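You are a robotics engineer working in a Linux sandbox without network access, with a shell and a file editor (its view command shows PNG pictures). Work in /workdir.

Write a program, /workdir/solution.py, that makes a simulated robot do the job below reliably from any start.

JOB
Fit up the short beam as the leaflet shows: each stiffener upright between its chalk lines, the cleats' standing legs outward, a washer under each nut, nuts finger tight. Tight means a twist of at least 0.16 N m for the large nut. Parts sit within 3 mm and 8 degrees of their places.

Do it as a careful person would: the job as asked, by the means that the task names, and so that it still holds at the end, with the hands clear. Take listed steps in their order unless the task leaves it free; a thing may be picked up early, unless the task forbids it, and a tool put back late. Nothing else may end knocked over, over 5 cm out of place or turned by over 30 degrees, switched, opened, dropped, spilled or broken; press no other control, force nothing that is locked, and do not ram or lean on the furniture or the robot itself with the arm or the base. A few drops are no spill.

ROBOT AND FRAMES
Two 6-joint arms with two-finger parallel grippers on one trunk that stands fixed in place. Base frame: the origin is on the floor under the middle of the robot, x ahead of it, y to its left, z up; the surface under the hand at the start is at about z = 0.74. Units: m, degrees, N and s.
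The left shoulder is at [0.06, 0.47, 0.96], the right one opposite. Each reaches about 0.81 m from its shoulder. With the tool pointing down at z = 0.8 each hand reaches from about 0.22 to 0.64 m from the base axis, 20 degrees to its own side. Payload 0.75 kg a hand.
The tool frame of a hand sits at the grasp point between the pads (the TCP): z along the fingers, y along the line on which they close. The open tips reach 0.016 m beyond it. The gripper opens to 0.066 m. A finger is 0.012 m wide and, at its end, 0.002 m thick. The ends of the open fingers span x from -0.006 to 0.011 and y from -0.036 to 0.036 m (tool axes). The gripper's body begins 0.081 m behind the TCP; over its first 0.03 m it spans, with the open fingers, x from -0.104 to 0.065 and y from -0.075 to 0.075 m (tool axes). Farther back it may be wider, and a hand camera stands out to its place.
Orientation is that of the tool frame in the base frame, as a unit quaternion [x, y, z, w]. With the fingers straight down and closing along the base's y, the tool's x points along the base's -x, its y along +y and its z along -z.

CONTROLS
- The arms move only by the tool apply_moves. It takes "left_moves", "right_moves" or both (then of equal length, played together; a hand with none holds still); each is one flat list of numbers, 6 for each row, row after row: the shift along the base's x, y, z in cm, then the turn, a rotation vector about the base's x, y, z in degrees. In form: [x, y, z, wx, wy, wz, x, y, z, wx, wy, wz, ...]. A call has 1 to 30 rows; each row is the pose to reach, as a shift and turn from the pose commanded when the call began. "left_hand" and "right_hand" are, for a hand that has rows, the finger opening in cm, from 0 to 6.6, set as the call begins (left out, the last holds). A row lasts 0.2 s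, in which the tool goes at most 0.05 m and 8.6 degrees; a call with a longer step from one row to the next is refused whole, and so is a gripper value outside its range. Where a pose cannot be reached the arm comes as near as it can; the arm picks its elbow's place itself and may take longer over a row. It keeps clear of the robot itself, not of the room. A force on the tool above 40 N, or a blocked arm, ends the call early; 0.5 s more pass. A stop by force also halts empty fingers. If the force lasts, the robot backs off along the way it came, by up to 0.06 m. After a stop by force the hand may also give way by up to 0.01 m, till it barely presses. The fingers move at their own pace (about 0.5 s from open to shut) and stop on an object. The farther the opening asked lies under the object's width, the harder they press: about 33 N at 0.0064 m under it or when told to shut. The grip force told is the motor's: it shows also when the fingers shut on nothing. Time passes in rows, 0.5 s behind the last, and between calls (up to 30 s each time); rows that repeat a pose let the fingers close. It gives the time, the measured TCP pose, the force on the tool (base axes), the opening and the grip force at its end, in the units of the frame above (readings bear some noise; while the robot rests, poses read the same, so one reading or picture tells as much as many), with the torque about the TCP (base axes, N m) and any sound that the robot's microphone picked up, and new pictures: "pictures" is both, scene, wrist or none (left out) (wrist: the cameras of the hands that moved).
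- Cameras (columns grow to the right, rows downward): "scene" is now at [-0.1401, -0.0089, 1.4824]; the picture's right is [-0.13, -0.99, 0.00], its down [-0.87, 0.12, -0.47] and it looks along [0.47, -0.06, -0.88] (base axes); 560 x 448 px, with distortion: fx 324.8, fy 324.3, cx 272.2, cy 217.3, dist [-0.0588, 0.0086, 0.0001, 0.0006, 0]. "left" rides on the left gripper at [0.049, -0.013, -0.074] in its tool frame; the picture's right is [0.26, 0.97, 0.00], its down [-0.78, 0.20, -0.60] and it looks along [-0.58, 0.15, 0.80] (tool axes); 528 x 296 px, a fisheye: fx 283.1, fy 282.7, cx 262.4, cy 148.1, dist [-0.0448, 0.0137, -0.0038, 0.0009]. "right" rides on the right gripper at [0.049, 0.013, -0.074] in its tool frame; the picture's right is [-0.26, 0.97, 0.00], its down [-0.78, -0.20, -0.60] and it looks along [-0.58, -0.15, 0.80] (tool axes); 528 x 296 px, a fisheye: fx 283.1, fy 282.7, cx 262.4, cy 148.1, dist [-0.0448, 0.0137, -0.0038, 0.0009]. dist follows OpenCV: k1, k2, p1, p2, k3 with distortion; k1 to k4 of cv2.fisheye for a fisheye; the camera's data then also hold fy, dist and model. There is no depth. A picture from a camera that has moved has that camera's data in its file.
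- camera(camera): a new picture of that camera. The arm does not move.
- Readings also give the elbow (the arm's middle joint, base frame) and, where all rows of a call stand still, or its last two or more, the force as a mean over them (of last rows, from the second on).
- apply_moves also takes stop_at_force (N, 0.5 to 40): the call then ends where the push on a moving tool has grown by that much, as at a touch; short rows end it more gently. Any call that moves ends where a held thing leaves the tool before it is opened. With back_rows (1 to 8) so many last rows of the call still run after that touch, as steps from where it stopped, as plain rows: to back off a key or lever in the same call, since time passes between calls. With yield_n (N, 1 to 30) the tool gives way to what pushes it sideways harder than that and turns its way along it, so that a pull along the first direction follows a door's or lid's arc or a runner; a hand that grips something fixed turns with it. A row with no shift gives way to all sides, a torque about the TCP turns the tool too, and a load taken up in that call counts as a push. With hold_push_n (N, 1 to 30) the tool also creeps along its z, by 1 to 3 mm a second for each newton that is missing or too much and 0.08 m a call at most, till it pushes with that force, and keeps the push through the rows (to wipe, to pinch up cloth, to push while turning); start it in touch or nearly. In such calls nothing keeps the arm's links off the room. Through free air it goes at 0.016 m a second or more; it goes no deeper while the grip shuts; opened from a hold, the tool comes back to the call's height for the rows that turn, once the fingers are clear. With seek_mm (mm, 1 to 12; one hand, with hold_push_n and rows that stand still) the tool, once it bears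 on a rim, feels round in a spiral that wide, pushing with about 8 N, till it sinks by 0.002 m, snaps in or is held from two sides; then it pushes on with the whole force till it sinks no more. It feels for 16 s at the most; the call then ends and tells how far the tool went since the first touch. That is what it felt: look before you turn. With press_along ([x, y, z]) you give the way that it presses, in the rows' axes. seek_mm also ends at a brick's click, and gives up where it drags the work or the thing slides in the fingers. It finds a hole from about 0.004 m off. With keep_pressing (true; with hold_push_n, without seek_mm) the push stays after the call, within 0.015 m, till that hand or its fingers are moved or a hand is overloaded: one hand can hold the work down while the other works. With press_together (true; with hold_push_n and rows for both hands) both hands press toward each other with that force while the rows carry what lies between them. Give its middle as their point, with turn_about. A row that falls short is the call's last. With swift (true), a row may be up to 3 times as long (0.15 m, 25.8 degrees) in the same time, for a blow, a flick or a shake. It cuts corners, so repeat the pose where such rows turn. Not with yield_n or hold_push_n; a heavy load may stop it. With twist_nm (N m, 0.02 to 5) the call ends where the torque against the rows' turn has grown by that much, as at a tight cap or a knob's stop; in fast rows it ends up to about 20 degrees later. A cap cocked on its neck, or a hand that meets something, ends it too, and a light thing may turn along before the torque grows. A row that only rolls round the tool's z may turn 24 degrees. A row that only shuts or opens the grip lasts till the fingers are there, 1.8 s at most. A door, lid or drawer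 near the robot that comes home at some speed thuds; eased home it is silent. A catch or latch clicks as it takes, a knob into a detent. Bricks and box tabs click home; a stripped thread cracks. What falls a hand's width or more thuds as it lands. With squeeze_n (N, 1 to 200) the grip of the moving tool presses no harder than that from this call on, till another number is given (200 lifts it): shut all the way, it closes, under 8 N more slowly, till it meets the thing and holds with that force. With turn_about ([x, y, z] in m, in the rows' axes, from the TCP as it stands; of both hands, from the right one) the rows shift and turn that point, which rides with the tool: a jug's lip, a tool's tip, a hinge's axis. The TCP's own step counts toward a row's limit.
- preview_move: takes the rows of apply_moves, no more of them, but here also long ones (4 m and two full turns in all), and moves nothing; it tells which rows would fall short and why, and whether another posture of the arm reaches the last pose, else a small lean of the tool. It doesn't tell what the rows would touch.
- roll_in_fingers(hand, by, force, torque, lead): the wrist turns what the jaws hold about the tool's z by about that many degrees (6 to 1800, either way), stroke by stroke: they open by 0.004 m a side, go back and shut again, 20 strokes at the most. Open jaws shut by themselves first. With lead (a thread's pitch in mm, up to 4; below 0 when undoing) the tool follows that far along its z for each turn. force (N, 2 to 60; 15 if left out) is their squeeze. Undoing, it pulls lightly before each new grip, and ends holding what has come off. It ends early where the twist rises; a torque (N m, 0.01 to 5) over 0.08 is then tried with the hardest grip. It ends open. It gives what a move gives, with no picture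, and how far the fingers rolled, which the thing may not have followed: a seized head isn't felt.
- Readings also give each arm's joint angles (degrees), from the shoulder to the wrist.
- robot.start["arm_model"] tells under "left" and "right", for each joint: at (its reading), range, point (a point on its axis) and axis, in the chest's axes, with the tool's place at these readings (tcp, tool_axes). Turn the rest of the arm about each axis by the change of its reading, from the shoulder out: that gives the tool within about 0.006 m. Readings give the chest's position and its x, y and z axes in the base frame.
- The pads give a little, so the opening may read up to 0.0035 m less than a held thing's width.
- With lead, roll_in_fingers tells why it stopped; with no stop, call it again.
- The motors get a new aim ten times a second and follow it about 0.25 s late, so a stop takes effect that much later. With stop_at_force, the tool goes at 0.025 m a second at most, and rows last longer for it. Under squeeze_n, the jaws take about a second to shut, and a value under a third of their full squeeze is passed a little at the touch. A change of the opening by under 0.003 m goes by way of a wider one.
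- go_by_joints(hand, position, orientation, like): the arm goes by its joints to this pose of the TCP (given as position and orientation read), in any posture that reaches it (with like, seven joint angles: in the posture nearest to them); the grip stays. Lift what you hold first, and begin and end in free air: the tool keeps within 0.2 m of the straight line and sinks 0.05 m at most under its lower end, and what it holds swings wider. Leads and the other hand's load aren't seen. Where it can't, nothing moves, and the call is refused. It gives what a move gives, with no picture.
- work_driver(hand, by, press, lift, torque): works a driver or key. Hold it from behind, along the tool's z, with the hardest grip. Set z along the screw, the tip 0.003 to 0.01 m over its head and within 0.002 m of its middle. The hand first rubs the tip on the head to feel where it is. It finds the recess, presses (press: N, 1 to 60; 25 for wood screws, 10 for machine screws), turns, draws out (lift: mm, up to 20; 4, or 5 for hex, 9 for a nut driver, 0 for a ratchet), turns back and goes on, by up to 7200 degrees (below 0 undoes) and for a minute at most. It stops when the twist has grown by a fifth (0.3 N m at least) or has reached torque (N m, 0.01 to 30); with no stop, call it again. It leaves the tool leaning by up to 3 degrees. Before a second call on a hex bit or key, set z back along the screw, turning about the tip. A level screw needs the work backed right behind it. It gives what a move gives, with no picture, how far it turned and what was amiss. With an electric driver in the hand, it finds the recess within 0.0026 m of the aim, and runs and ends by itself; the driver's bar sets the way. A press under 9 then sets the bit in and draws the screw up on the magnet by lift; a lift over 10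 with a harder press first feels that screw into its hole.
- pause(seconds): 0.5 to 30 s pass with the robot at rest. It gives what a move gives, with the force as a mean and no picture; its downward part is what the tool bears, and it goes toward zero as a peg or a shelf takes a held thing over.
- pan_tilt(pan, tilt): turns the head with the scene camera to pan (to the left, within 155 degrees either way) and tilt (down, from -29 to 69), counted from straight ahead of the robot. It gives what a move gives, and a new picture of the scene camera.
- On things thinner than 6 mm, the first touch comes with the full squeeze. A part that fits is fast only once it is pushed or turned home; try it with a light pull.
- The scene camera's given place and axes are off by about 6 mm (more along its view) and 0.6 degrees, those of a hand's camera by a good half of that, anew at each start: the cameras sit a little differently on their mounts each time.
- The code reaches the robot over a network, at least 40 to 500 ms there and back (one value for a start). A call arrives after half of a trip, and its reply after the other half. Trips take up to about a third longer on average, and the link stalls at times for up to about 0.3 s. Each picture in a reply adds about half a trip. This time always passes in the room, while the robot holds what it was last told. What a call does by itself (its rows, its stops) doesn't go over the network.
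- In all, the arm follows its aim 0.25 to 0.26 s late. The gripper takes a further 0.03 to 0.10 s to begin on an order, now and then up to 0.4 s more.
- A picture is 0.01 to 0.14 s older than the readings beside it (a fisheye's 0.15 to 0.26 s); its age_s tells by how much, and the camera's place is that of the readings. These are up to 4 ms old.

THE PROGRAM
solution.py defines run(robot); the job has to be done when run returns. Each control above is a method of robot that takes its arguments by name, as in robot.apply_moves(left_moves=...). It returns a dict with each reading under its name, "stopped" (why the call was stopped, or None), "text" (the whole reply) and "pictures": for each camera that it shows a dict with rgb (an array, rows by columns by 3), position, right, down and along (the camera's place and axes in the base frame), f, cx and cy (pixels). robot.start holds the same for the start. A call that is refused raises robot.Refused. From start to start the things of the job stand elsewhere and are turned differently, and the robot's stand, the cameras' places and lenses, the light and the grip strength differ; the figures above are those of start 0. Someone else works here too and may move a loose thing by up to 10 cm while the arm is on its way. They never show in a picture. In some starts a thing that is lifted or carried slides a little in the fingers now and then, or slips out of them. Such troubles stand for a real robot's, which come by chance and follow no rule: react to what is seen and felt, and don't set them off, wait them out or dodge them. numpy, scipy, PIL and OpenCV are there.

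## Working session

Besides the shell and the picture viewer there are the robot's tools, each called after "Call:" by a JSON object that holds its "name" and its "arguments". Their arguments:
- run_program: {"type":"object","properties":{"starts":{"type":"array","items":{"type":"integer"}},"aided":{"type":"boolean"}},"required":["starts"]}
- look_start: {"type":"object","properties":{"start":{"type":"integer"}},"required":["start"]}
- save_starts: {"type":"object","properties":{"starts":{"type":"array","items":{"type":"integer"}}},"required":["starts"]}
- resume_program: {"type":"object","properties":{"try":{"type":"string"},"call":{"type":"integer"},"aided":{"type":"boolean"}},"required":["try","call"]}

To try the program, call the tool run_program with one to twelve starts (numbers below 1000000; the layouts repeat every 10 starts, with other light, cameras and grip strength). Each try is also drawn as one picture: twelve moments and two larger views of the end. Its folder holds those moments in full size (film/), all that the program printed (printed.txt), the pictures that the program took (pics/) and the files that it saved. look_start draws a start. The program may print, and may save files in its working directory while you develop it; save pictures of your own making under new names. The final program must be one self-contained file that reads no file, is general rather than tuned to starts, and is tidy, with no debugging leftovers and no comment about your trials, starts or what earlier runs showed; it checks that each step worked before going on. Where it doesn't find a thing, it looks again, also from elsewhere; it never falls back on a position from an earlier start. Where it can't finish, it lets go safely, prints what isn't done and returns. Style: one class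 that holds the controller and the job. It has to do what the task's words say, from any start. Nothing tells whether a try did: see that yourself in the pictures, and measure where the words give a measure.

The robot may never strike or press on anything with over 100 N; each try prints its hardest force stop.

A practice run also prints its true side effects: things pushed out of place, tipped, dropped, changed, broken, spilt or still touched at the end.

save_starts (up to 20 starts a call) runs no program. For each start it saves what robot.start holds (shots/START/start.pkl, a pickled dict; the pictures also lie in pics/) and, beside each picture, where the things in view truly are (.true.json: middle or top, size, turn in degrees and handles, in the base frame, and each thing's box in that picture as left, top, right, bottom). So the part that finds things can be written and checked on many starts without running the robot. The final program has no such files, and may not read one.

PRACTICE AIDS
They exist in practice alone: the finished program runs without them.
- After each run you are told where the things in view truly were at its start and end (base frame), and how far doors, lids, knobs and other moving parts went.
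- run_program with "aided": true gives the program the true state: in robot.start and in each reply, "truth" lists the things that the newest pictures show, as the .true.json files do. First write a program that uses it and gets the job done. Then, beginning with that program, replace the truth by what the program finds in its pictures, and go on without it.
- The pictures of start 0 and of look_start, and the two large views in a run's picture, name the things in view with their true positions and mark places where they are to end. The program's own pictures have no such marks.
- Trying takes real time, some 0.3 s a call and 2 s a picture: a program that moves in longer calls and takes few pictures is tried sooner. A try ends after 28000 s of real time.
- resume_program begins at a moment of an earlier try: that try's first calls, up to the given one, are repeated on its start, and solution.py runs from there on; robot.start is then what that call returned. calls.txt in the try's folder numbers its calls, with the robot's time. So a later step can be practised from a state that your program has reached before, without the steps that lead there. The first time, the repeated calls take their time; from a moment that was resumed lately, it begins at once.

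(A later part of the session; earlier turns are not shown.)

```bash
cd /workdir; cat src/a_base.py src/b_shapes.py
```

```text
"""Fits up the short beam: stiffeners, cleats, washers and nuts, in the leaflet's order."""

from functools import lru_cache
from itertools import product
from types import SimpleNamespace

import cv2
import numpy as np
from scipy.optimize import linear_sum_assignment
from scipy.spatial import ConvexHull
from scipy.spatial.transform import Rotation

SIDE = {"left": 1, "right": -1}
UP = np.array([0.0, 0.0, 1.0])
DEG = np.pi / 180


# ---------------------------------------------------------------- poses (4 x 4 matrices)

def rot_x(a):
    c, s = np.cos(a), np.sin(a)
    return np.array([[1, 0, 0], [0, c, -s], [0, s, c]])


def rot_y(a):
    c, s = np.cos(a), np.sin(a)
    return np.array([[c, 0, s], [0, 1, 0], [-s, 0, c]])


def rot_z(a):
    c, s = np.cos(a), np.sin(a)
    return np.array([[c, -s, 0], [s, c, 0], [0, 0, 1]])


def frame(point=(0, 0, 0), axes=np.eye(3)):
    pose = np.eye(4)
    pose[:3, :3], pose[:3, 3] = axes, point
    return pose


def level(point, yaw=0.0):
    return frame(point, rot_z(yaw))


def pointing(point, heading=0.0, tilt=0.0, roll=0.0):
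    """A tool pose with the fingers down, their tips swung toward the heading by the tilt."""
    return frame(point, rot_z(heading) @ rot_x(roll) @ rot_y(np.pi - tilt))


def inverse(pose):
    return frame(-pose[:3, :3].T @ pose[:3, 3], pose[:3, :3].T)


def carry(pose, points):
    return np.asarray(points, float) @ pose[:3, :3].T + pose[:3, 3]


def shifted(pose, shift):
    return frame(pose[:3, 3] + shift, pose[:3, :3])


def turn_of(axes):
    return Rotation.from_matrix(axes).as_rotvec()


def twist(step):
    return frame(step[:3], Rotation.from_rotvec(step[3:]).as_matrix())


def untwist(pose):
    return np.r_[pose[:3, 3], turn_of(pose[:3, :3])]


def gap(start, end):
    """Shift and turn from one pose to another, in the axes in which both are given."""
    return np.r_[end[:3, 3] - start[:3, 3], turn_of(end[:3, :3] @ start[:3, :3].T)]


def moved(pose, step):
    return frame(pose[:3, 3] + step[:3], Rotation.from_rotvec(step[3:]).as_matrix() @ pose[:3, :3])


def between(start, end, stride, turn=6 * DEG):
    """Poses on the straight way from start (left out) to end."""
    step = gap(start, end)
    count = int(max(np.linalg.norm(step[:3]) / stride, np.linalg.norm(step[3:]) / turn)) + 1
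    return [moved(start, step * (i + 1) / count) for i in range(count)]


def adjoint(pose):
    axes = pose[:3, :3]
    return np.block([[axes, np.cross(pose[:3, 3], axes.T).T], [np.zeros((3, 3)), axes]])


def yaw_of(pose):
    return np.arctan2(pose[1, 0], pose[0, 0])


def heading_of(tool):
    return np.arctan2(-tool[0, 1], tool[1, 1])


def lean_of(pose):
    return np.arccos(np.clip(pose[2, 2], -1, 1))


def wrap(angle, period=2 * np.pi):
    return (angle + period / 2) % period - period / 2


def apart(a, b):
    """Level distance between two poses."""
    return np.linalg.norm(a[:2, 3] - b[:2, 3])


# ---------------------------------------------------------------- the arms

SHOULDER = {hand: np.array([0.06, 0.47 * side, 0.96]) for hand, side in SIDE.items()}
UPPER_ARM, FOREARM, WRIST_TO_TCP, REACH = np.array([0.05955, 0.0, 0.3]), 0.3, 0.1997, 0.602
TOOL_AXES = np.array([[0.0, 0, 1], [0, 1, 0], [-1, 0, 0]])
MOUNT = {"left": twist(np.array([0.04887, -0.01327, -0.0738, -0.54311, -0.4185, 1.26417])),
         "right": twist(np.array([0.04887, 0.01327, -0.0738, -0.44648, -0.58197, 1.7599]))}


def chain(hand, q):
    """The tool's pose at these joint angles, with a point on each joint's axis and the axes."""
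    waist = rot_z(q[0])
    upper = waist @ rot_y(q[1])
    fore = upper @ rot_y(q[2])
    pitch = fore @ rot_x(q[3]) @ rot_y(q[4])
    spin = pitch @ rot_x(q[5])
    shoulder = SHOULDER[hand]
    elbow = shoulder + upper @ UPPER_ARM
    wrist = elbow + fore[:, 0] * FOREARM
    tool = frame(wrist + spin[:, 0] * WRIST_TO_TCP, spin @ TOOL_AXES)
    points = np.array([shoulder, shoulder, elbow, wrist, wrist, wrist])
    axes = np.array([UP, waist[:, 1], waist[:, 1], fore[:, 0], pitch[:, 1], spin[:, 0]])
    return tool, points, axes


def forward(hand, q):
    return chain(hand, q)[0]


def jacobian(hand, q, about=None):
    tool, points, axes = chain(hand, q)
    return np.r_[np.cross(axes, (tool[:3, 3] if about is None else about) - points).T, axes.T]


def stretch(hand, tool):
    """Distance from the shoulder to the wrist."""
    return np.linalg.norm(tool[:3, 3] - tool[:3, 2] * WRIST_TO_TCP - SHOULDER[hand])


def solve_joints(hand, tool):
    """Joint angles for a tool pose, elbow up; beyond reach, those of the stretched arm."""
    wrist = tool[:3, 3] - tool[:3, 2] * WRIST_TO_TCP - SHOULDER[hand]
    upper = np.linalg.norm(UPPER_ARM)
    span = min(np.linalg.norm(wrist), upper + FOREARM - 0.002)
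    waist, rise = np.arctan2(wrist[1], wrist[0]), np.arctan2(wrist[2], np.hypot(*wrist[:2]))
    at_shoulder = np.arccos(np.clip((upper ** 2 + span ** 2 - FOREARM ** 2) / (2 * upper * span), -1, 1))
    at_wrist = np.arccos(np.clip((FOREARM ** 2 + span ** 2 - upper ** 2) / (2 * FOREARM * span), -1, 1))
    shoulder = np.arctan2(UPPER_ARM[2], UPPER_ARM[0]) - rise - at_shoulder
    rest = (rot_z(waist) @ rot_y(at_wrist - rise)).T @ tool[:3, :3] @ TOOL_AXES.T
    return np.array([waist, shoulder, at_wrist - rise - shoulder, np.arctan2(rest[1, 0], -rest[2, 0]),
                     np.arccos(np.clip(rest[0, 0], -1, 1)), np.arctan2(rest[0, 1], rest[0, 2])])


def read_pose(reply, hand):
    return frame(reply[hand + "_position"], Rotation.from_quat(reply[hand + "_orientation"]).as_matrix())


def read_joints(reply, hand):
    """The motors' angles, sharpened with the finer reading of the tool's position."""
    angles, side = np.radians(reply[hand + "_joint angles"]), SIDE[hand]
    q = np.array([-side * angles[0], angles[1], angles[3] - np.pi / 2, -side * angles[4], angles[5],
                  -side * angles[6]])
    trust = np.r_[[1 / 0.00007] * 3, [1 / 0.0012] * 3]
    rows = jacobian(hand, q) * trust[:, None]
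    miss = gap(forward(hand, q), read_pose(reply, hand)) * trust
    return q + np.linalg.solve(rows.T @ rows + np.eye(6) / 0.001 ** 2, rows.T @ miss)


def weights(hand, q, load):
    """The torques on the joints from the arm's own weight and from its load."""
    tool, points, axes = chain(hand, q)
    shoulder, elbow, wrist = points[1:4]
    masses = [(1, (shoulder + elbow) / 2, 0.8), (2, 0.55 * elbow + 0.45 * wrist, 0.35),
              (3, 0.1 * elbow + 0.9 * wrist, 0.4), (5, tool[:3, 3] - 0.125 * tool[:3, 2], 0.6)]
    own = sum(np.where(np.arange(6) <= last, (axes * np.cross(at - points, -9.81 * mass * UP)).sum(1), 0)
              for last, at, mass in masses)
    return own, (axes * np.cross(tool[:3, 3] - points, -9.81 * load * UP)).sum(1)


def shoulder_torque(hand, q, load):
    return sum(weights(hand, q, load))[1]


def rest_band(hand, q, load):
    """How far each joint rests from its aim after turning forward (row 0) or backward (row 1)."""
    own, held = weights(hand, q, load)
    sag = np.array([0, 0.23, 0.13, 0, 0, 0]) * own + np.array([0, 0.23, 0.25, 0.5, 0.5, 0]) * held
    friction = np.array([0.18, 0.65, 0.3, 0.2, 0.22, 0.24]) + np.array([0, 0.088, 0.07, 0, 0, 0]) * np.abs(own + held)
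    return np.array([sag - friction, sag + friction]) * DEG


def with_shoulder_at(hand, q, angle, point):
    """Joint angles that keep a point of the tool frame in place with the shoulder at another angle; the tool leans."""
    goal, free, trust = forward(hand, q) @ frame(point), np.arange(6) != 1, np.repeat([1, 0.01], 3)
    q = np.where(free, q, angle)
    for _ in range(6):
        now = forward(hand, q) @ frame(point)
        rows = jacobian(hand, q, now[:3, 3])[:, free] * trust[:, None]
        q[free] += np.clip(np.linalg.lstsq(rows, gap(now, goal) * trust, rcond=None)[0], -0.3, 0.3)
    return q


def to_polar(hand, tool):
    """A tool pose as the wrist's radius and bearing from the shoulder, height, heading from the bearing, tilt, roll."""
    x, y, _ = tool[:3, 3] - tool[:3, 2] * WRIST_TO_TCP - SHOULDER[hand]
    bearing, axes = np.arctan2(y, x), tool[:3, :3]
    return np.array([np.hypot(x, y), bearing, tool[2, 3], wrap(heading_of(tool) - bearing),
                     np.arctan2(-axes[2, 0], -axes[2, 2]), np.arcsin(axes[2, 1])])


def from_polar(hand, polar, reach=0.598):
    """The pose for these polar values, drawn in toward the shoulder where it is out of reach."""
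    radius, bearing, height, heading, tilt, roll = polar
    tool = pointing((0, 0, height), bearing + heading, tilt, roll)
    wrist = tool[:3, 3] - tool[:3, 2] * WRIST_TO_TCP - SHOULDER[hand]
    radius = min(radius, np.sqrt(reach ** 2 - wrist[2] ** 2))
    return shifted(tool, (radius * rot_z(bearing)[:, 0] - wrist) * (1, 1, 0))


# ---------------------------------------------------------------- shapes of the things
# An edge is a table of samples: place (3), step to the next sample (3), is-a-bright-line, weight.
# A solid is a convex body with its planes and corners. A post is a cylinder, whose outline depends on the view.

def line(a, b, step=0.003, bright=False, weight=1.0):
    a, b = np.array(a, float), np.array(b, float)
    count = max(2, round(np.linalg.norm(b - a) / step))
    places = a + np.outer((np.arange(count) + 0.5) / count, b - a)
    return np.c_[places, np.tile(np.r_[(b - a) / count, bright, weight], (count, 1))]


def path(corners, closed=False, **style):
    corners = list(corners) + [corners[0]] * closed
    return np.vstack([line(a, b, **style) for a, b in zip(corners, corners[1:])])


def ring(centre, radius, count=24, axes=(0, 1), weight=1.0):
    angle = (np.arange(count) + 0.5) * 2 * np.pi / count
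    u, v = np.eye(3)[list(axes)]
    out = np.outer(np.cos(angle), u) + np.outer(np.sin(angle), v)
    ahead = np.outer(-np.sin(angle), u) + np.outer(np.cos(angle), v)
    return np.c_[np.array(centre) + radius * out, ahead * radius * 2 * np.pi / count, np.tile([0, weight], (count, 1))]


def solid(planes, corners):
    return SimpleNamespace(planes=planes, corners=corners, low=corners.min(0), high=corners.max(0))


def hull(corners):
    body = ConvexHull(np.array(corners, float))
    distinct = np.unique(np.round(body.equations, 6), axis=0, return_index=True)[1]
    return solid(body.equations[distinct], body.points[body.vertices])


def box(low, high):
    return hull(list(product(*zip(low, high))))


def drum(x, y, radius, low, high):
    return hull([(x + radius * np.cos(a), y + radius * np.sin(a), z)
                 for a in np.arange(16) * np.pi / 8 for z in (low, high)])


def rectangle(half_x, half_y, z):
    return [(-half_x, -half_y, z), (half_x, -half_y, z), (half_x, half_y, z), (-half_x, half_y, z)]


def wire(body, step):
    """Points along the edges of a solid."""
    faces = ConvexHull(body.corners).simplices
    pairs = {tuple(sorted((face[i], face[i - 1]))) for face in faces for i in range(3)}
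    return np.vstack([body.corners] + [line(*body.corners[list(pair)], step)[:, :3] for pair in sorted(pairs)])


def shape(edges=(), solids=(), posts=(), step=None):
    """With a step, the shape also gets points to test against the solids of others."""
    return SimpleNamespace(edges=np.vstack([np.zeros((0, 8)), *edges]), solids=list(solids), posts=list(posts),
                           points=np.vstack([wire(body, step) for body in solids]) if step else None)


def placed(thing, pose):
    return [solid(body.planes @ inverse(pose), carry(pose, body.corners)) for body in thing.solids]


def depth_in(body, points):
    """How deep points lie in a solid; below zero outside."""
    return -(points @ body.planes[:, :3].T + body.planes[:, 3]).max(1)


def joined(thing, other, pose):
    """One shape of a thing and another that stands at this pose in its frame."""
    edges = np.c_[carry(pose, other.edges[:, :3]), other.edges[:, 3:6] @ pose[:3, :3].T, other.edges[:, 6:]]
    return shape([thing.edges, edges], thing.solids + placed(other, pose), thing.posts, step=0.007)


def clearance(thing, pose, solids, enough=0.012):
    points, back, least = carry(pose, thing.points), inverse(pose), enough
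    low, high = points.min(0) - enough, points.max(0) + enough
    for body in solids:
        if (body.low < high).all() and (body.high > low).all():
            corners = carry(back, body.corners)
            near = points[((points > body.low - enough) & (points < body.high + enough)).all(1)]
            least = min(least, -depth_in(body, near).max(initial=-enough),
                        *(-depth_in(own, corners).max() for own in thing.solids))
    return least


# The beam's frame lies under its middle, on the bearers, with y along it.
BENCH_Z, BEARER, FLANGE_TOP, WEB_TOP, STUD_TOP = 0.74, 0.012, 0.082, 0.0435, 0.0684
HALF_LENGTH, HALF_OUTER, HALF_INNER = 0.2, 0.08, 0.0726
STUD_X, STUD_Y, CHALK_Y = 0.028, 0.15, 0.045


def beam_shape():
    end, outer, inner, fillet = HALF_LENGTH, HALF_OUTER, HALF_INNER, 0.0053
    edges, posts = [], []
    solids = [box((-inner, -end, FLANGE_TOP - WEB_TOP), (inner, end, WEB_TOP))]
    for a in (-1, 1):
        solids += [box((a * inner, -end, 0), (a * outer, end, FLANGE_TOP)),
                   box((-0.1, a * 0.08, -BEARER), (0.1, a * 0.12, 0))]
        for x, z, weight in ((outer, FLANGE_TOP, 1), (inner, FLANGE_TOP, 1), (outer, 0, 0.5),
                             (inner, WEB_TOP + fillet, 0.5)):
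            edges.append(line((a * x, -end, z), (a * x, end, z), 0.004, weight=weight))
        edges.append(line((-0.066, a * end, WEB_TOP), (0.066, a * end, WEB_TOP)))
        for b in (-1, 1):
            chalk, x, y = a * CHALK_Y + b * 0.0075, a * STUD_X, b * STUD_Y
            edges += [line((a * outer, b * end, 0), (a * outer, b * end, FLANGE_TOP)),
                      line((a * inner, b * end, WEB_TOP + fillet), (a * inner, b * end, FLANGE_TOP)),
                      line((-0.06, chalk, WEB_TOP), (0.06, chalk, WEB_TOP), bright=True),
                      line((a * inner, chalk, FLANGE_TOP), (a * outer, chalk, FLANGE_TOP), bright=True),
                      path([(a * 0.083, b * 0.08, 0), (a * 0.1, b * 0.08, 0), (a * 0.1, b * 0.12, 0),
                            (a * 0.083, b * 0.12, 0)], weight=0.4),
                      ring((x, y, STUD_TOP), 0.00592, weight=2)]
            solids.append(drum(x, y, 0.008, WEB_TOP, STUD_TOP - 0.001))
            posts.append((np.array([x, y, WEB_TOP]), np.array([x, y, STUD_TOP - 0.002]), 0.008))
    return shape(edges, solids, posts)


# The frame of any other thing lies in the middle of its underside.
PLATE_HALF, PLATE_THICK, PLATE_TALL = 0.072, 0.008, 0.038
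CLEAT_BACK, CLEAT_HALF, CLEAT_TALL, CLEAT_THICK, CLEAT_HOLE_X = 0.0375, 0.055, 0.05, 0.006, -0.0125
WASHER_RADIUS, WASHER_THICK = 0.015, 0.004
NUT_FLATS, NUT_TALL, PITCH = 0.024, 0.013, 0.002
SLOT_Z, PEG_Z, PEGS_X = 0.003, 0.016, (np.arange(4) - 1.5) * 0.054


def plate_shape(snipe=0.008):
    a, b, top = PLATE_HALF, PLATE_THICK / 2, PLATE_TALL
    profile = [(-a, top), (-a, snipe), (snipe - a, 0), (a - snipe, 0), (a, snipe), (a, top)]
    edges = [path([(x, y, z) for x, z in profile], closed=True) for y in (-b, b)]
    edges += [line((x, -b, top), (x, b, top), 0.0015, weight=2) for x in (-a, a)]
    return shape(edges, [hull([(x, y, z) for x, z in profile for y in (-b, b)])], step=0.005)


def cleat_shape(bore=0.0089, hole_z=0.0314):
    """The standing leg is at the +x end."""
    back, half, tall, thick = CLEAT_BACK, CLEAT_HALF, CLEAT_TALL, CLEAT_THICK
    profile = [(-back, 0), (-back, thick), (back - thick, thick), (back - thick, tall), (back, tall), (back, 0)]
    edges = [path([(x, y, z) for x, z in profile], closed=True) for y in (-half, half)]
    edges += [line((x, -half, z), (x, half, z), weight=0.6 if z == 0 else 1) for x, z in profile]
    for y in (-STUD_X, STUD_X):
        edges.append(ring((CLEAT_HOLE_X, y, thick), bore, weight=2))
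        edges += [ring((x, y, hole_z), bore, axes=(1, 2), weight=0.6) for x in (back - thick, back)]
    legs = [box((-back, -half, 0), (back, half, thick)), box((back - thick, -half, 0), (back, half, tall))]
    return shape(edges, legs, step=0.005)


def washer_shape(bore=0.0086):
    top = WASHER_THICK
    return shape([ring((0, 0, top), WASHER_RADIUS, 40), ring((0, 0, top), bore, 28),
                  ring((0, 0, 0), WASHER_RADIUS, 40, weight=0.7)], [drum(0, 0, WASHER_RADIUS, 0, top)], step=0.02)


def nut_shape(bore=0.008):
    """A flat faces along x."""
    corners = [(NUT_FLATS / np.sqrt(3) * np.cos(a), NUT_FLATS / np.sqrt(3) * np.sin(a))
               for a in (np.arange(6) + 0.5) * np.pi / 3]
    edges = [path([(x, y, z) for x, y in corners], closed=True, step=0.002) for z in (0, NUT_TALL)]
    edges += [line((x, y, 0), (x, y, NUT_TALL), 0.002) for x, y in corners]
    edges += [ring((0, 0, z), bore, weight=0.6) for z in (0, NUT_TALL)]
    return shape(edges, [hull([(x, y, z) for x, y in corners for z in (0, NUT_TALL)])], step=0.007)


def lugs(start, end, half):
    return [path([(a * start, -half, 0.0013), (a * end, -half, 0.0013), (a * end, half, 0.0013),
                  (a * start, half, 0.0013)]) for a in (-1, 1)]


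def holder_shape(long=0.0807, half=0.0152, top=0.012):
    edges = [path(rectangle(long, half, top), closed=True), *lugs(long, 0.0947, half)]
    edges += [line((-long, y, 0), (long, y, 0), weight=0.5) for y in (-half, half)]
    return shape(edges, [box((-long, -half, 0), (long, half, top)), box((-0.095, -half, 0), (0.095, half, 0.002))])


def rack_shape(long=0.1, half=0.0165, top=0.004):
    edges = [path(rectangle(long, half, top), closed=True), *lugs(long, 0.1145, half)]
    edges += [ring((x, 0, PEG_Z + WASHER_THICK), 0.008, 12) for x in PEGS_X]
    posts = [drum(x, 0, 0.0115, top, PEG_Z) for x in PEGS_X]
    return shape(edges, [box((-0.115, -half, 0), (0.115, half, top))] + posts)


def leaflet_shape(half=0.2125, foot=-0.0893, head=0.06, top=0.266):
    """The sheet leans back toward +x."""
    sheet = [(foot, -half, 0), (head, -half, top), (head, half, top), (foot, half, 0)]
    return shape([path(sheet, closed=True, step=0.006)], [hull(sheet + [(0.1, -0.1, 0), (0.1, 0.1, 0)])])


SHAPES = {"beam": beam_shape(), "holder": holder_shape(), "rack": rack_shape(), "leaflet": leaflet_shape(),
          "stiffener": plate_shape(), "cleat": cleat_shape(), "washer": washer_shape(), "nut": nut_shape()}
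SHAPES["full holder"] = joined(SHAPES["holder"], SHAPES["stiffener"], level((0, 0, SLOT_Z)))
FALLEN = {"nut": "tipped nut", "stiffener": "flat stiffener"}
LYING = {"nut": frame((-NUT_TALL / 2, 0, NUT_FLATS / 2), rot_y(np.pi / 2)),
         "stiffener": frame((0, -PLATE_TALL / 2, PLATE_THICK / 2), rot_x(-np.pi / 2))}
SHAPES.update({FALLEN[kind]: joined(shape(), SHAPES[kind], pose) for kind, pose in LYING.items()})
PERIOD = {"beam": 180, "full holder": 180, "rack": 180, "leaflet": 360, "stiffener": 180, "cleat": 360, "washer": 10,
          "nut": 60, "tipped nut": 180, "flat stiffener": 360}
TONE = {"nut": (0, 0.62), "tipped nut": (0, 0.62), "full holder": (1.2, np.inf), "rack": (1.2, np.inf)}
FLOORS = np.array([-BEARER, WEB_TOP, WEB_TOP + CLEAT_THICK])
CHANNEL = shape(solids=[box((-0.085, -0.21, WEB_TOP), (0.085, 0.21, 0.3))])
PLATFORM = box((-0.3, -0.7, 0.7), (0.184, 0.7, 0.862))


def part_kind(width, opening, mass, tips, lead, seats=(), release=0.0, entry=0.0, probe=0.0, hover=0.05):
    """The fingertips reach down to tips, and lead ahead of the middle when tilted. Seats are in the beam's frame.
    Coming down, the part first meets the beam at entry over its seat, and is surely in after a further probe."""
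    return SimpleNamespace(**locals())


STUDS = [(a * STUD_X, b * STUD_Y) for b in (1, -1) for a in (1, -1)]
WASHER_Z, NUT_Z = WEB_TOP + CLEAT_THICK, WEB_TOP + CLEAT_THICK + WASHER_THICK
STEPS = "stiffener", "cleat", "washer", "nut"
KINDS = {
    "stiffener": part_kind(width=PLATE_THICK, opening=0.026, mass=0.34, tips=0.014, lead=0.01, release=0.02,
                           seats=[level((0, a * CHALK_Y, WEB_TOP)) for a in (1, -1)],
                           entry=FLANGE_TOP - WEB_TOP, probe=0.013, hover=0.05),
    "cleat": part_kind(width=CLEAT_THICK, opening=0.026, mass=0.6, tips=0.02, lead=0.012, release=0.02,
                       seats=[level((0, a * (STUD_Y - CLEAT_HOLE_X), WEB_TOP), a * np.pi / 2) for a in (1, -1)],
                       entry=STUD_TOP - WEB_TOP, probe=0.01, hover=0.048),
    "washer": part_kind(width=2 * WASHER_RADIUS, opening=0.04, mass=0.0, tips=-0.004, lead=0.008, release=0.034,
                        seats=[level((x, y, WASHER_Z)) for x, y in STUDS],
                        entry=STUD_TOP - WASHER_Z, probe=0.009, hover=0.035),
    "nut": part_kind(width=NUT_FLATS, opening=0.036, mass=0.0, tips=0.0035, lead=0.007, release=0.032,
                     seats=[level((x, y, NUT_Z)) for x, y in STUDS], entry=STUD_TOP - NUT_Z, probe=0.003, hover=0.032),
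    "tipped nut": part_kind(width=NUT_FLATS, opening=0.04, mass=0.0, tips=0.004, lead=0.003),
    "flat stiffener": part_kind(width=PLATE_TALL, opening=0.052, mass=0.34, tips=0.0005, lead=0.0)}


def grip_pose(kind, tilt, tips, along=0.0, turn=0):
    """The tool's pose in the frame of a part that it holds."""
    lean, heading = np.sin(tilt * DEG), (turn + 90 * (kind in ("cleat", "nut"))) * DEG
    height = tips + max(0.011 * lean, -0.006 * lean)
    middle = np.array([CLEAT_BACK - CLEAT_THICK / 2 if kind == "cleat" else 0, 0, height])
    middle += along * rot_z(heading - wrap(turn * DEG, np.pi) * (kind == "cleat"))[:, 0]
    tool = pointing(middle, heading, tilt * DEG)
    return shifted(tool, rot_z(heading)[:, 0] * KINDS[kind].lead * lean - TIP * tool[:3, 2])


def grips_for(kind, on_floor=False, dragging=False):
    """The grips worth trying on a kind of part. One that only drags it may be off centre and askew."""
    facts, tilts = KINDS[kind], (0, 10, -10, 20, -20, 25, 30, 33, 36, 40, 43, 46, 50)
    offsets, turns = {"stiffener": ((0, -0.01, -0.02), (0,)), "cleat": ((0, -0.008), (0, 180)),
                      "flat stiffener": ((-0.012,), (0, 180))}.get(kind, ((0,), (0,)))
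    shallow = kind == "washer" and on_floor or kind == "flat stiffener"
    if kind == "washer" and on_floor:
        offsets = (0.003,)
    elif dragging:
        tilts = (0, -15, 15, 25, 35, 45)
        offsets, turns = {"stiffener": ((0, -0.03, 0.03), (0,)), "nut": ((0, -0.003), (0,)),
                          "cleat": ((0, -0.025, 0.025, -0.042, 0.042), (0, 180, 25, -25, 155, 205))}[kind]
    grips = []
    for hand, tilt, along, turn in product(SIDE, tilts, offsets, turns):
        tips = 0.0005 if shallow else facts.tips + 0.006 * (kind == "stiffener" and tilt > 42)
        cost = (tilt / 40) ** 2 * (1 + 2 * shallow) + abs(along) * (15 if dragging else 60) + (turn % 180 > 0)
        grips.append(SimpleNamespace(hand=hand, cost=cost, tilt=tilt, pose=grip_pose(kind, tilt, tips, along, turn),
                                     opening=facts.opening + 0.012 * (turn % 180 > 0)))
    return grips


def on_nut(way, point, turn):
    """The tool's pose on a nut at a point. Beyond the way's plain turns it rolls about its own z instead."""
    grip, plain = way.grip.pose, np.clip(turn, *way.turns)
    middle = frame(carry(inverse(grip), NUT_TALL / 2 * UP))
    return level(point, plain) @ grip @ middle @ level((0, 0, 0), (turn - plain) / grip[2, 2]) @ inverse(middle)


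def screwed(pose, turn):
    """A nut's pose after a clockwise turn on its stud."""
    return level(pose[:3, 3] - PITCH * turn / (2 * np.pi) * UP, yaw_of(pose) - turn)


# The hand in the tool frame; a finger's y counts outward from the jaw's face.
TIP = 0.016


def on_finger(points, side, opening):
    return np.array([(x, side * (opening / 2 + y), z) for x, y, z in points])


@lru_cache(maxsize=64)
def finger_shape(opening):
    """The fingers as the hand's camera sees them."""
    far_edge = [(-0.0009, 0.0001, 0.014), (-0.0103, 0.0027, -0.012), (-0.0204, 0.0055, -0.04)]
    back_edge = [(0.01, 0.003, 0.014), (0.0125, 0.0087, 0.001), (0.0151, 0.0144, -0.012), (0.0184, 0.021, -0.028)]
    tip_edge = [(0.0104, 0, 0.0162), (-0.0001, -0.0001, 0.016)]
    window_edge = [(0.0037, 0.00185, -0.0026), (0.0115, 0.0061, -0.0435)]
    blade = tip_edge + far_edge + back_edge + [(0.0104, 0.002, TIP), (0, 0.002, TIP), (-0.0103, 0.0144, -0.012),
                                               (0.021, 0.0257, -0.04), (0.0204, 0.0055, -0.038),
                                               (-0.0204, 0.0257, -0.04)]
    heel = [(x, y, z) for x, z in ((0.021, -0.039), (0.031, -0.048), (0.033, -0.056), (0.028, -0.068),
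                                   (-0.029, -0.068), (-0.0204, -0.039)) for y in (0.0055, 0.031)]
    edges, bodies = [], []
    for side in (-1, 1):
        edges += [path(on_finger(tip_edge, side, opening), step=0.0013, weight=2)]
        edges += [path(on_finger(points, side, opening), step=0.002) for points in (far_edge, back_edge, window_edge)]
        bodies += [wire(hull(on_finger(points, side, opening)), 0.005) for points in (blade, heel)]
    return shape(edges), bodies


@lru_cache(maxsize=64)
def hand_shape(hand, opening):
    """The room that the hand takes: fingers, rail, camera, housing and wrist."""
    outline = ((-0.006, TIP, 0, 0.002), (0.011, TIP, 0, 0.002), (-0.022, -0.04, 0.004, 0.026),
               (0.032, -0.049, 0.005, 0.028), (-0.025, -0.08, 0.005, 0.03), (0.028, -0.08, 0.005, 0.03))
    finger = [(x, y, z) for x, z, *sides in outline for y in sides]
    camera = [(x, MOUNT[hand][1, 3] * 1.15 + y, z) for y in (-0.01, 0.01)
              for x, z in ((0.02, -0.085), (0.053, -0.071), (0.066, -0.082), (0.06, -0.097), (0.02, -0.105))]
    solids = [hull(on_finger(finger, side, opening)) for side in (-1, 1)]
    solids += [hull(camera), box((-0.024, -0.075, -0.11), (0.024, 0.075, -0.078)),
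               box((-0.104, -0.035, -0.135), (-0.02, 0.035, -0.095)), box((-0.035, -0.035, -0.23), (0.035, 0.035, -0.1))]
    return shape(solids=solids, step=0.007)
```

```bash
cd /workdir; cat src/c_vision.py
```

```text
# ---------------------------------------------------------------- pictures and edge fitting

def picture(data):
    u, _, v = np.linalg.svd(np.array([data["right"], data["down"], data["along"]], float).T)
    rgb = np.asarray(data["rgb"], np.float32)
    return SimpleNamespace(told=frame(data["position"], u @ v), pose=frame(data["position"], u @ v),
                           focal=np.array([data["f"], data.get("fy", data["f"])]),
                           centre=np.array([data["cx"], data["cy"]]), lens=np.array(data["dist"], float),
                           fisheye=data["model"] == "fisheye", rgb=cv2.GaussianBlur(rgb, (0, 0), 0.6),
                           free=np.ones(rgb.shape[:2], np.uint8))


def copied(pic):
    return SimpleNamespace(**{**vars(pic), "free": pic.free.copy()})


def project(pic, points):
    """Pixels of points that are given in the camera's frame."""
    x, y, z = np.moveaxis(np.atleast_2d(points), -1, 0)
    k = pic.lens
    if pic.fisheye:
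        radius = np.hypot(x, y) + 1e-12
        angle = np.arctan2(radius, z)
        square = np.minimum(angle ** 2, 2.5)
        scale = angle * (1 + square * (k[0] + square * (k[1] + square * (k[2] + square * k[3])))) / radius
        return np.stack([x * scale, y * scale], -1) * pic.focal + pic.centre
    x, y = x / np.maximum(z, 1e-3), y / np.maximum(z, 1e-3)
    square = np.minimum(x * x + y * y, 3)
    scale = 1 + square * (k[0] + square * (k[1] + square * k[4]))
    return np.stack([x * scale + 2 * k[2] * x * y + k[3] * (square + 2 * x * x),
                     y * scale + 2 * k[3] * x * y + k[2] * (square + 2 * y * y)], -1) * pic.focal + pic.centre


def pixels_of(pic, points):
    return project(pic, carry(inverse(pic.pose), points))


def points_at(pic, pixels, height):
    """Where the rays through these pixels meet a level plane."""
    matrix = np.array([[pic.focal[0], 0, pic.centre[0]], [0, pic.focal[1], pic.centre[1]], [0, 0, 1]])
    undistort = cv2.fisheye.undistortPoints if pic.fisheye else cv2.undistortPoints
    flat = undistort(np.atleast_2d(pixels).astype(float)[:, None], matrix, pic.lens)[:, 0]
    rays = np.c_[flat, np.ones(len(flat))] @ pic.pose[:3, :3].T
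    return pic.pose[:3, 3] + rays * ((height - pic.pose[2, 3]) / np.minimum(rays[:, 2], -1e-3))[:, None]


def sample(image, pixels):
    pixels = pixels.astype(np.float32)
    return cv2.remap(image, pixels[..., 0], pixels[..., 1], cv2.INTER_LINEAR, borderMode=cv2.BORDER_REPLICATE)


def in_view(pic, pixels, border=2):
    size = np.array(pic.free.shape[::-1])
    inside = ((pixels > border) & (pixels < size - 1 - border)).all(-1)
    index = np.where(inside[..., None], pixels + 0.5, 0).astype(int)
    return inside & (pic.free[index[..., 1], index[..., 0]] > 0)


def cover(pic, points, margin=2):
    """Marks the outline of a convex body, given in the camera's frame, as not to be looked at."""
    points = points[points[:, 2] > 0.002]
    if len(points) > 2:
        outline = cv2.convexHull(np.rint(project(pic, points)).astype(np.int32))
        cv2.fillConvexPoly(pic.free, outline, 0)
        cv2.polylines(pic.free, [outline], True, 0, 2 * margin + 1)


def cover_solids(pic, solids, margin=2):
    for body in solids:
        cover(pic, carry(inverse(pic.pose), wire(body, 0.02)), margin)


def hidden(solids, eye, points, shrink):
    result = np.zeros(len(points), bool)
    for planes in (body.planes for body in solids):
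        slope = (points - eye) @ planes[:, :3].T
        cross = -(planes[:, :3] @ eye + planes[:, 3] + shrink) / np.where(np.abs(slope) < 1e-12, 1e-12, slope)
        result |= np.where(slope < 0, cross, 0).max(1) < np.minimum(np.where(slope >= 0, cross, 1).min(1), 1)
    return result


def facing_edges(thing, eye):
    """The edge samples that the thing itself does not hide from an eye in its frame."""
    tables = [thing.edges]
    for foot, top, radius in thing.posts:
        axis = (top - foot) / np.linalg.norm(top - foot)
        out = eye - foot - axis * ((eye - foot) @ axis)
        share = radius / np.linalg.norm(out)
        if share < 0.7:
            for side in (-1, 1):
                offset = share * (out * share + side * np.cross(axis, out) * np.sqrt(1 - share ** 2))
                tables.append(line(foot + offset, top + offset))
    edges = np.vstack(tables)
    return edges[~hidden(thing.solids, eye, edges[:, :3], 0.0003)]


def seen_edges(pic, thing, pose, blockers):
    edges = facing_edges(thing, (inverse(pose) @ pic.pose)[:3, 3])
    points = carry(pose, edges[:, :3])
    ahead = (points - pic.pose[:3, 3]) @ pic.pose[:3, 2] > 0.01
    return edges[ahead & in_view(pic, pixels_of(pic, points)) & ~hidden(blockers, pic.pose[:3, 3], points, 0.0002)]


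def linearise(pic, pose, edges):
    """Pixels, normals and weights of edge samples, and how a twist of the thing moves them across."""
    view = inverse(pic.pose) @ pose
    points = carry(view, edges[:, :3])
    pixels = project(pic, points)
    slope = np.stack([(project(pic, points + 1e-5 * view[:3, i]) - pixels) / 1e-5 for i in range(3)], 2)
    along = np.einsum("nij,nj->ni", slope, edges[:, 3:6])
    length = np.linalg.norm(along, axis=1) + 1e-9
    normals = np.c_[-along[:, 1], along[:, 0]] / length[:, None]
    across = np.einsum("ni,nij->nj", normals, slope)
    return pixels, normals, edges[:, 7] * np.minimum(length / 5, 1), np.c_[across, np.cross(edges[:, :3], across)]


def edge_peaks(pic, pixels, normals, bright, reach):
    """For each pixel step across each sample: the exact offset of an edge there, and how sure it is."""
    track = pixels[:, None] + np.arange(-reach - 3, reach + 4.0)[None, :, None] * normals[:, None]
    aside = 1.2 * np.c_[normals[:, 1], -normals[:, 0]][:, None]
    colour = sum(sample(pic.rgb, track + k * aside) for k in (-1, 0, 1)) / 3
    step = np.sqrt((((colour[:, 3:-1] - colour[:, 1:-3]) / 2) ** 2).mean(2))
    light = colour[..., 1:].mean(2)
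    ridge = np.maximum(2 * light[:, 2:-2] - light[:, :-4] - light[:, 4:], 0) / 4
    strength = np.where(bright[:, None] > 0, ridge, step)
    before, here, after = strength[:, :-2], strength[:, 1:-1], strength[:, 2:]
    known = in_view(pic, track[:, 3:-3], 0)
    peak = (here > before) & (here >= after) & (here > 1.5) & known
    offset = np.arange(-reach, reach + 1) + peak * 0.5 * (before - after) / np.minimum(before - 2 * here + after, -1e-6)
    return offset, peak * np.minimum(here / 10, 1) ** 0.7, known


def refine(pic, thing, guess, spread, blockers=(), start=None, reaches=(6, 3, 3)):
    """Fits a thing's pose to the picture. The columns of spread are its likely twists from the guess."""
    state = np.zeros(spread.shape[1]) if start is None else start
    for reach in reaches:
        pose = guess @ twist(spread @ state)
        edges = seen_edges(pic, thing, pose, blockers)
        if len(edges) < 6:
            return None
        pixels, normals, weight, slope = linearise(pic, pose, edges)
        offset, sure, _ = edge_peaks(pic, pixels, normals, edges[:, 6], reach)
        effect, step, each = slope @ spread, np.zeros_like(state), np.arange(len(edges))
        for scale in np.geomspace(max(reach / 2, 1), max(reach / 6, 0.6), 5):
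            match = sure / (1 + ((offset - (effect @ step)[:, None]) / scale) ** 2) ** 2
            best = each, match.argmax(1)
            trust = weight * match[best] / max(scale, 0.7) ** 2
            step = np.linalg.solve((effect.T * trust) @ effect + np.eye(len(state)),
                                   effect.T @ (trust * offset[best]) - state)
        state = state + step
    miss = offset[best] - effect @ step
    score = weight @ (sure[best] * np.exp(-0.5 * (miss / 0.8) ** 2))
    return SimpleNamespace(pose=guess @ twist(spread @ state), state=state, info=(slope.T * trust) @ slope,
                           size=weight.sum(), value=score - 0.5 * state @ state, quality=score / weight.sum(),
                           share=weight @ ((np.abs(miss) < 1.2) & (sure[best] > 0)) / weight.sum())


def search(pic, thing, guess, spread, blockers=(), tries=4):
    """Like refine, but first samples the whole spread for the best starting poses."""
    edges = seen_edges(pic, thing, guess, blockers)
    if len(edges) < 6:
        return None
    pixels, normals, weight, slope = linearise(pic, guess, edges)
    effect = slope @ spread
    _, gains, ways = np.linalg.svd(effect * np.sqrt(weight / weight.sum())[:, None], full_matrices=False)
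    reach = int(np.clip(3 * np.linalg.norm(effect, axis=1).max(), 4, 70))
    _, sure, known = edge_peaks(pic, pixels, normals, edges[:, 6], reach)
    reward = np.where(known, 3.2 * cv2.GaussianBlur(sure.astype(np.float32), (9, 1), 1.3), 0.15)

    def ranked(states):
        index = np.clip(np.rint(states @ effect.T + reach), 0, 2 * reach).astype(int)
        return states[np.argsort(0.5 * (states ** 2).sum(1) - reward[np.arange(len(edges)), index] @ weight)]

    random = np.random.default_rng(0)
    states = np.r_[np.zeros((1, len(gains))), random.normal(size=(3000, len(gains))) * 1.2 * (gains > 1)] @ ways
    for jitter in (2, 1, 0.5):
        kept = ranked(states)[:60]
        noise = random.normal(size=(25 * len(kept), len(gains))) * np.minimum(jitter / (gains + 1e-9), 0.5)
        states = np.r_[kept, np.repeat(kept, 25, 0) + noise @ ways]
    states, fits = ranked(states), []
    while len(states) and len(fits) < tries:
        fits.append(refine(pic, thing, guess, spread, blockers, states[0], (5, 3, 3)))
        states = states[((states - states[0]) @ effect.T) ** 2 @ weight > 6 * weight.sum()]
    return max(filter(None, fits), key=lambda fit: fit.value, default=None)


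def spread_of(shift, turn):
    """A spread from standard deviations of shift (m) and turn (degrees), each one number or three."""
    return np.diag(np.r_[np.broadcast_to(shift, 3), np.broadcast_to(turn, 3) * DEG])


def edge_field(pic):
    """The edges' directions as doubled angles, so that blurring keeps them; nothing where the picture is covered."""
    gx, gy = (cv2.Sobel(pic.rgb, cv2.CV_32F, *way, scale=1 / 8) for way in ((1, 0), (0, 1)))
    xx, yy, xy = (gx * gx).mean(2), (gy * gy).mean(2), (gx * gy).mean(2)
    return np.dstack([xx - yy, 2 * xy]) * (pic.free / (xx + yy + 9))[..., None]


def hunt(pic, field, thing, centre, yaws, half):
    """Tries a thing all over a level square round a pose, at each further yaw. Gives (match, pose), best first."""
    distance = np.linalg.norm(centre[:3, 3] - pic.pose[:3, 3])
    step = max(np.ptp(thing.edges[:, :2]) / 50, 1.3 * distance / pic.focal[0], half / 14)
    blur = 0.55 * step * pic.focal[0] / distance
    field = cv2.GaussianBlur(field, (0, 0), blur) * np.hypot(blur, 1)
    shifts = np.array(list(product(np.arange(-(half // step), half // step + 1) * step, repeat=2)), np.float32)
    results = []
    for yaw in yaws:
        pose = frame(centre[:3, 3], rot_z(yaw) @ centre[:3, :3])
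        edges = facing_edges(thing, (inverse(pose) @ pic.pose)[:3, 3])
        edges = edges[::len(edges) // 90 + 1]
        pixels, normals, weight, _ = linearise(pic, pose, edges)
        points = carry(pose, edges[:, :3])
        slope = np.array([(pixels_of(pic, points + 0.001 * way) - pixels).ravel() / 0.001 for way in np.eye(3)[:2]])
        track = (shifts @ slope.astype(np.float32)).reshape(len(shifts), -1, 2) + pixels.astype(np.float32)
        seen = cv2.remap(field, track, None, cv2.INTER_LINEAR).reshape(len(shifts), -1)
        doubled = np.c_[normals[:, 0] ** 2 - normals[:, 1] ** 2, 2 * normals.prod(1)] * weight[:, None]
        match = seen @ doubled.ravel() / weight.sum()
        results.append((match.max(), shifted(pose, np.r_[shifts[match.argmax()], 0])))
    return sorted(results, key=lambda result: -result[0])


def yaws_of(kind, within=180):
    """The turns to try for a thing, close enough that one of them fits its outline."""
    span = min(PERIOD[kind], 2 * within)
    count = int(np.ceil(span / (10 if kind in ("cleat", "washer", "nut", "tipped nut") else 5)))
    return (np.arange(count) - count // 2) * span / count * DEG


def polish(pic, thing, pose, blockers=(), height=0.0006, floors=None):
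    """Refines a resting thing's pose from what hunt found. Given floors, it is a stray: on any of them, or askew."""
    if floors is None:
        return search(pic, thing, pose, spread_of((0.002, 0.002, height), (0.2, 0.2, 3)), blockers, tries=2)
    askew = search(pic, thing, pose, spread_of((0.003, 0.003, 0.004), (7, 7, 4)), blockers, tries=3)
    if not askew:
        return None
    x, y, z = askew.pose[:3, 3]
    flat = polish(pic, thing, level((x, y, floors[np.abs(floors - z).argmin()]), yaw_of(askew.pose)), blockers)
    return flat if flat and flat.value > askew.value - 0.08 * askew.size else askew


def tones(pic, beam):
    """The picture's colours as multiples of the bench's colour."""
    pixels = np.argwhere(pic.free[::4, ::4])[:, ::-1] * 4
    points = points_at(pic, pixels, beam[2, 3] - BEARER)
    near = (np.linalg.norm(points - beam[:3, 3], axis=1) < 0.5) & (np.abs(points[:, 0] - beam[0, 3]) < 0.22)
    colours = pic.rgb[pixels[near, 1], pixels[near, 0]] if near.sum() > 50 else pic.rgb.reshape(-1, 3)
    return pic.rgb / np.maximum(np.median(colours, 0), 1)


def find_bench(pic, beam):
    """The room over the bench as a solid: it spans the large plain patches of the bench's colour."""
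    tone = tones(pic, beam)
    plain = (np.abs(tone - 1).max(2) < 0.35) & (np.ptp(tone, axis=2) < 0.15) & (pic.free > 0)
    plain &= np.linalg.norm(edge_field(pic), axis=2) < 0.45
    _, labels, stats, centres = cv2.connectedComponentsWithStats(cv2.erode(plain.astype(np.uint8), np.ones((3, 3))), 4)
    height = beam[2, 3] - BEARER
    areas = stats[:, 4] * (np.abs(points_at(pic, centres, height) - beam[:3, 3]) < (0.3, 0.5, 1)).all(1)
    large = np.isin(labels, 1 + np.flatnonzero(areas[1:] > 0.3 * areas[1:].max()))
    points = points_at(pic, np.argwhere(cv2.dilate(large.astype(np.uint8), np.ones((5, 5))))[:, ::-1], height)
    return hull(np.r_[points, points + 0.2 * UP])


def keep_to(pic, area):
    """Marks all but the floor of a solid as not to be looked at."""
    points = points_at(pic, np.argwhere(pic.free >= 0)[:, ::-1], area.low[2]) + 0.01 * UP
    pic.free &= (depth_in(area, points) > 0).reshape(pic.free.shape)


def scan(pic, kind, beam, area, height=-BEARER, blockers=(), floors=None):
    """Fits of a thing that rests within an area (a solid), at about this height in the beam's frame; best first."""
    thing, tone = SHAPES[kind], tones(pic, beam).mean(2)
    low, high = TONE.get(kind, (0, np.inf))
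    likely = cv2.dilate(((tone > low) & (tone < high)).astype(np.uint8) * pic.free, np.ones((9, 9)))
    field = edge_field(pic) * likely[..., None]
    size, tall = np.ptp(thing.edges[:, :2]), thing.edges[:, 2].max()
    pixels = np.argwhere(np.linalg.norm(field, axis=2) > 0.5)[:, ::-1]
    points = points_at(pic, pixels, beam[2, 3] + height + tall / 2) if len(pixels) else np.zeros((0, 3))
    points = points[depth_in(area, points) > 0]
    half, found = np.clip(size / 3, 0.012, 0.035), []
    cells, counts = np.unique(np.rint(points[:, :2] / (1.5 * half)), axis=0, return_counts=True)
    for cell, count in sorted(zip(cells.tolist(), counts), key=lambda item: -item[1])[:80]:
        centre = np.r_[np.array(cell) * 1.5 * half, beam[2, 3] + height]
        if count > 0.4 * half * pic.focal[0] / np.linalg.norm(centre - pic.pose[:3, 3]):
            found += hunt(pic, field, thing, level(centre), yaws_of(kind), half)[:3]
    starts = []
    for _, pose in sorted(found, key=lambda result: -result[0]):
        if len(starts) < 24 and sum(apart(pose, other) < size / 3 for other in starts) < 3:
            starts.append(pose)
    fits = (polish(pic, thing, pose, blockers, floors=floors) for pose in starts)
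    return sorted(filter(None, fits), key=lambda fit: -fit.value)


def darkness(pic, beam, pose):
    """The brightness of a nut's top against the bench's."""
    top = pixels_of(pic, carry(pose, ring((0, 0, NUT_TALL), 0.01)[:, :3]))
    return np.median(sample(tones(pic, beam).mean(2), top[None]))


def find_leaflet(pic, beam):
    thing = SHAPES["leaflet"]
    found = hunt(pic, edge_field(pic), thing, shifted(beam, (0.23, 0, -BEARER)), yaws_of("leaflet", 30), 0.18)
    fits = [search(pic, thing, pose, spread_of((0.012, 0.012, 0.0005), (0.05, 0.05, 3))) for _, pose in found[:3]]
    return max((fit for fit in fits if fit and fit.share > 0.8), key=lambda fit: fit.value, default=None)


def find_beam(pic):
    """The beam's fit in a scene picture: it is the largest red patch within the arms' reach."""
    red, green, blue = np.moveaxis(pic.rgb, 2, 0)
    mask = ((red > 1.4 * green) & (green > 0.85 * blue) & (red > 50)).astype(np.uint8)
    mask = cv2.morphologyEx(cv2.morphologyEx(mask, cv2.MORPH_CLOSE, np.ones((3, 3))), cv2.MORPH_OPEN, np.ones((7, 7)))
    _, _, stats, centres = cv2.connectedComponentsWithStats(mask)
    patches = [(area, point) for area, point in zip(stats[1:, 4], points_at(pic, centres, BENCH_Z + 0.06)[1:])
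               if 0.25 < point[0] < 0.85 and abs(point[1]) < 0.5]
    if not patches:
        return None
    x, y, _ = max(patches, key=lambda patch: patch[0])[1]
    found = hunt(pic, edge_field(pic), SHAPES["beam"], level((x, y, BENCH_Z + BEARER)), yaws_of("beam"), 0.04)
    fits = [search(pic, SHAPES["beam"], pose, spread_of((0.008, 0.008, 0.001), (0.1, 0.1, 2))) for _, pose in found[:2]]
    return max((fit for fit in fits if fit and fit.share > 0.6), key=lambda fit: fit.value, default=None)
```

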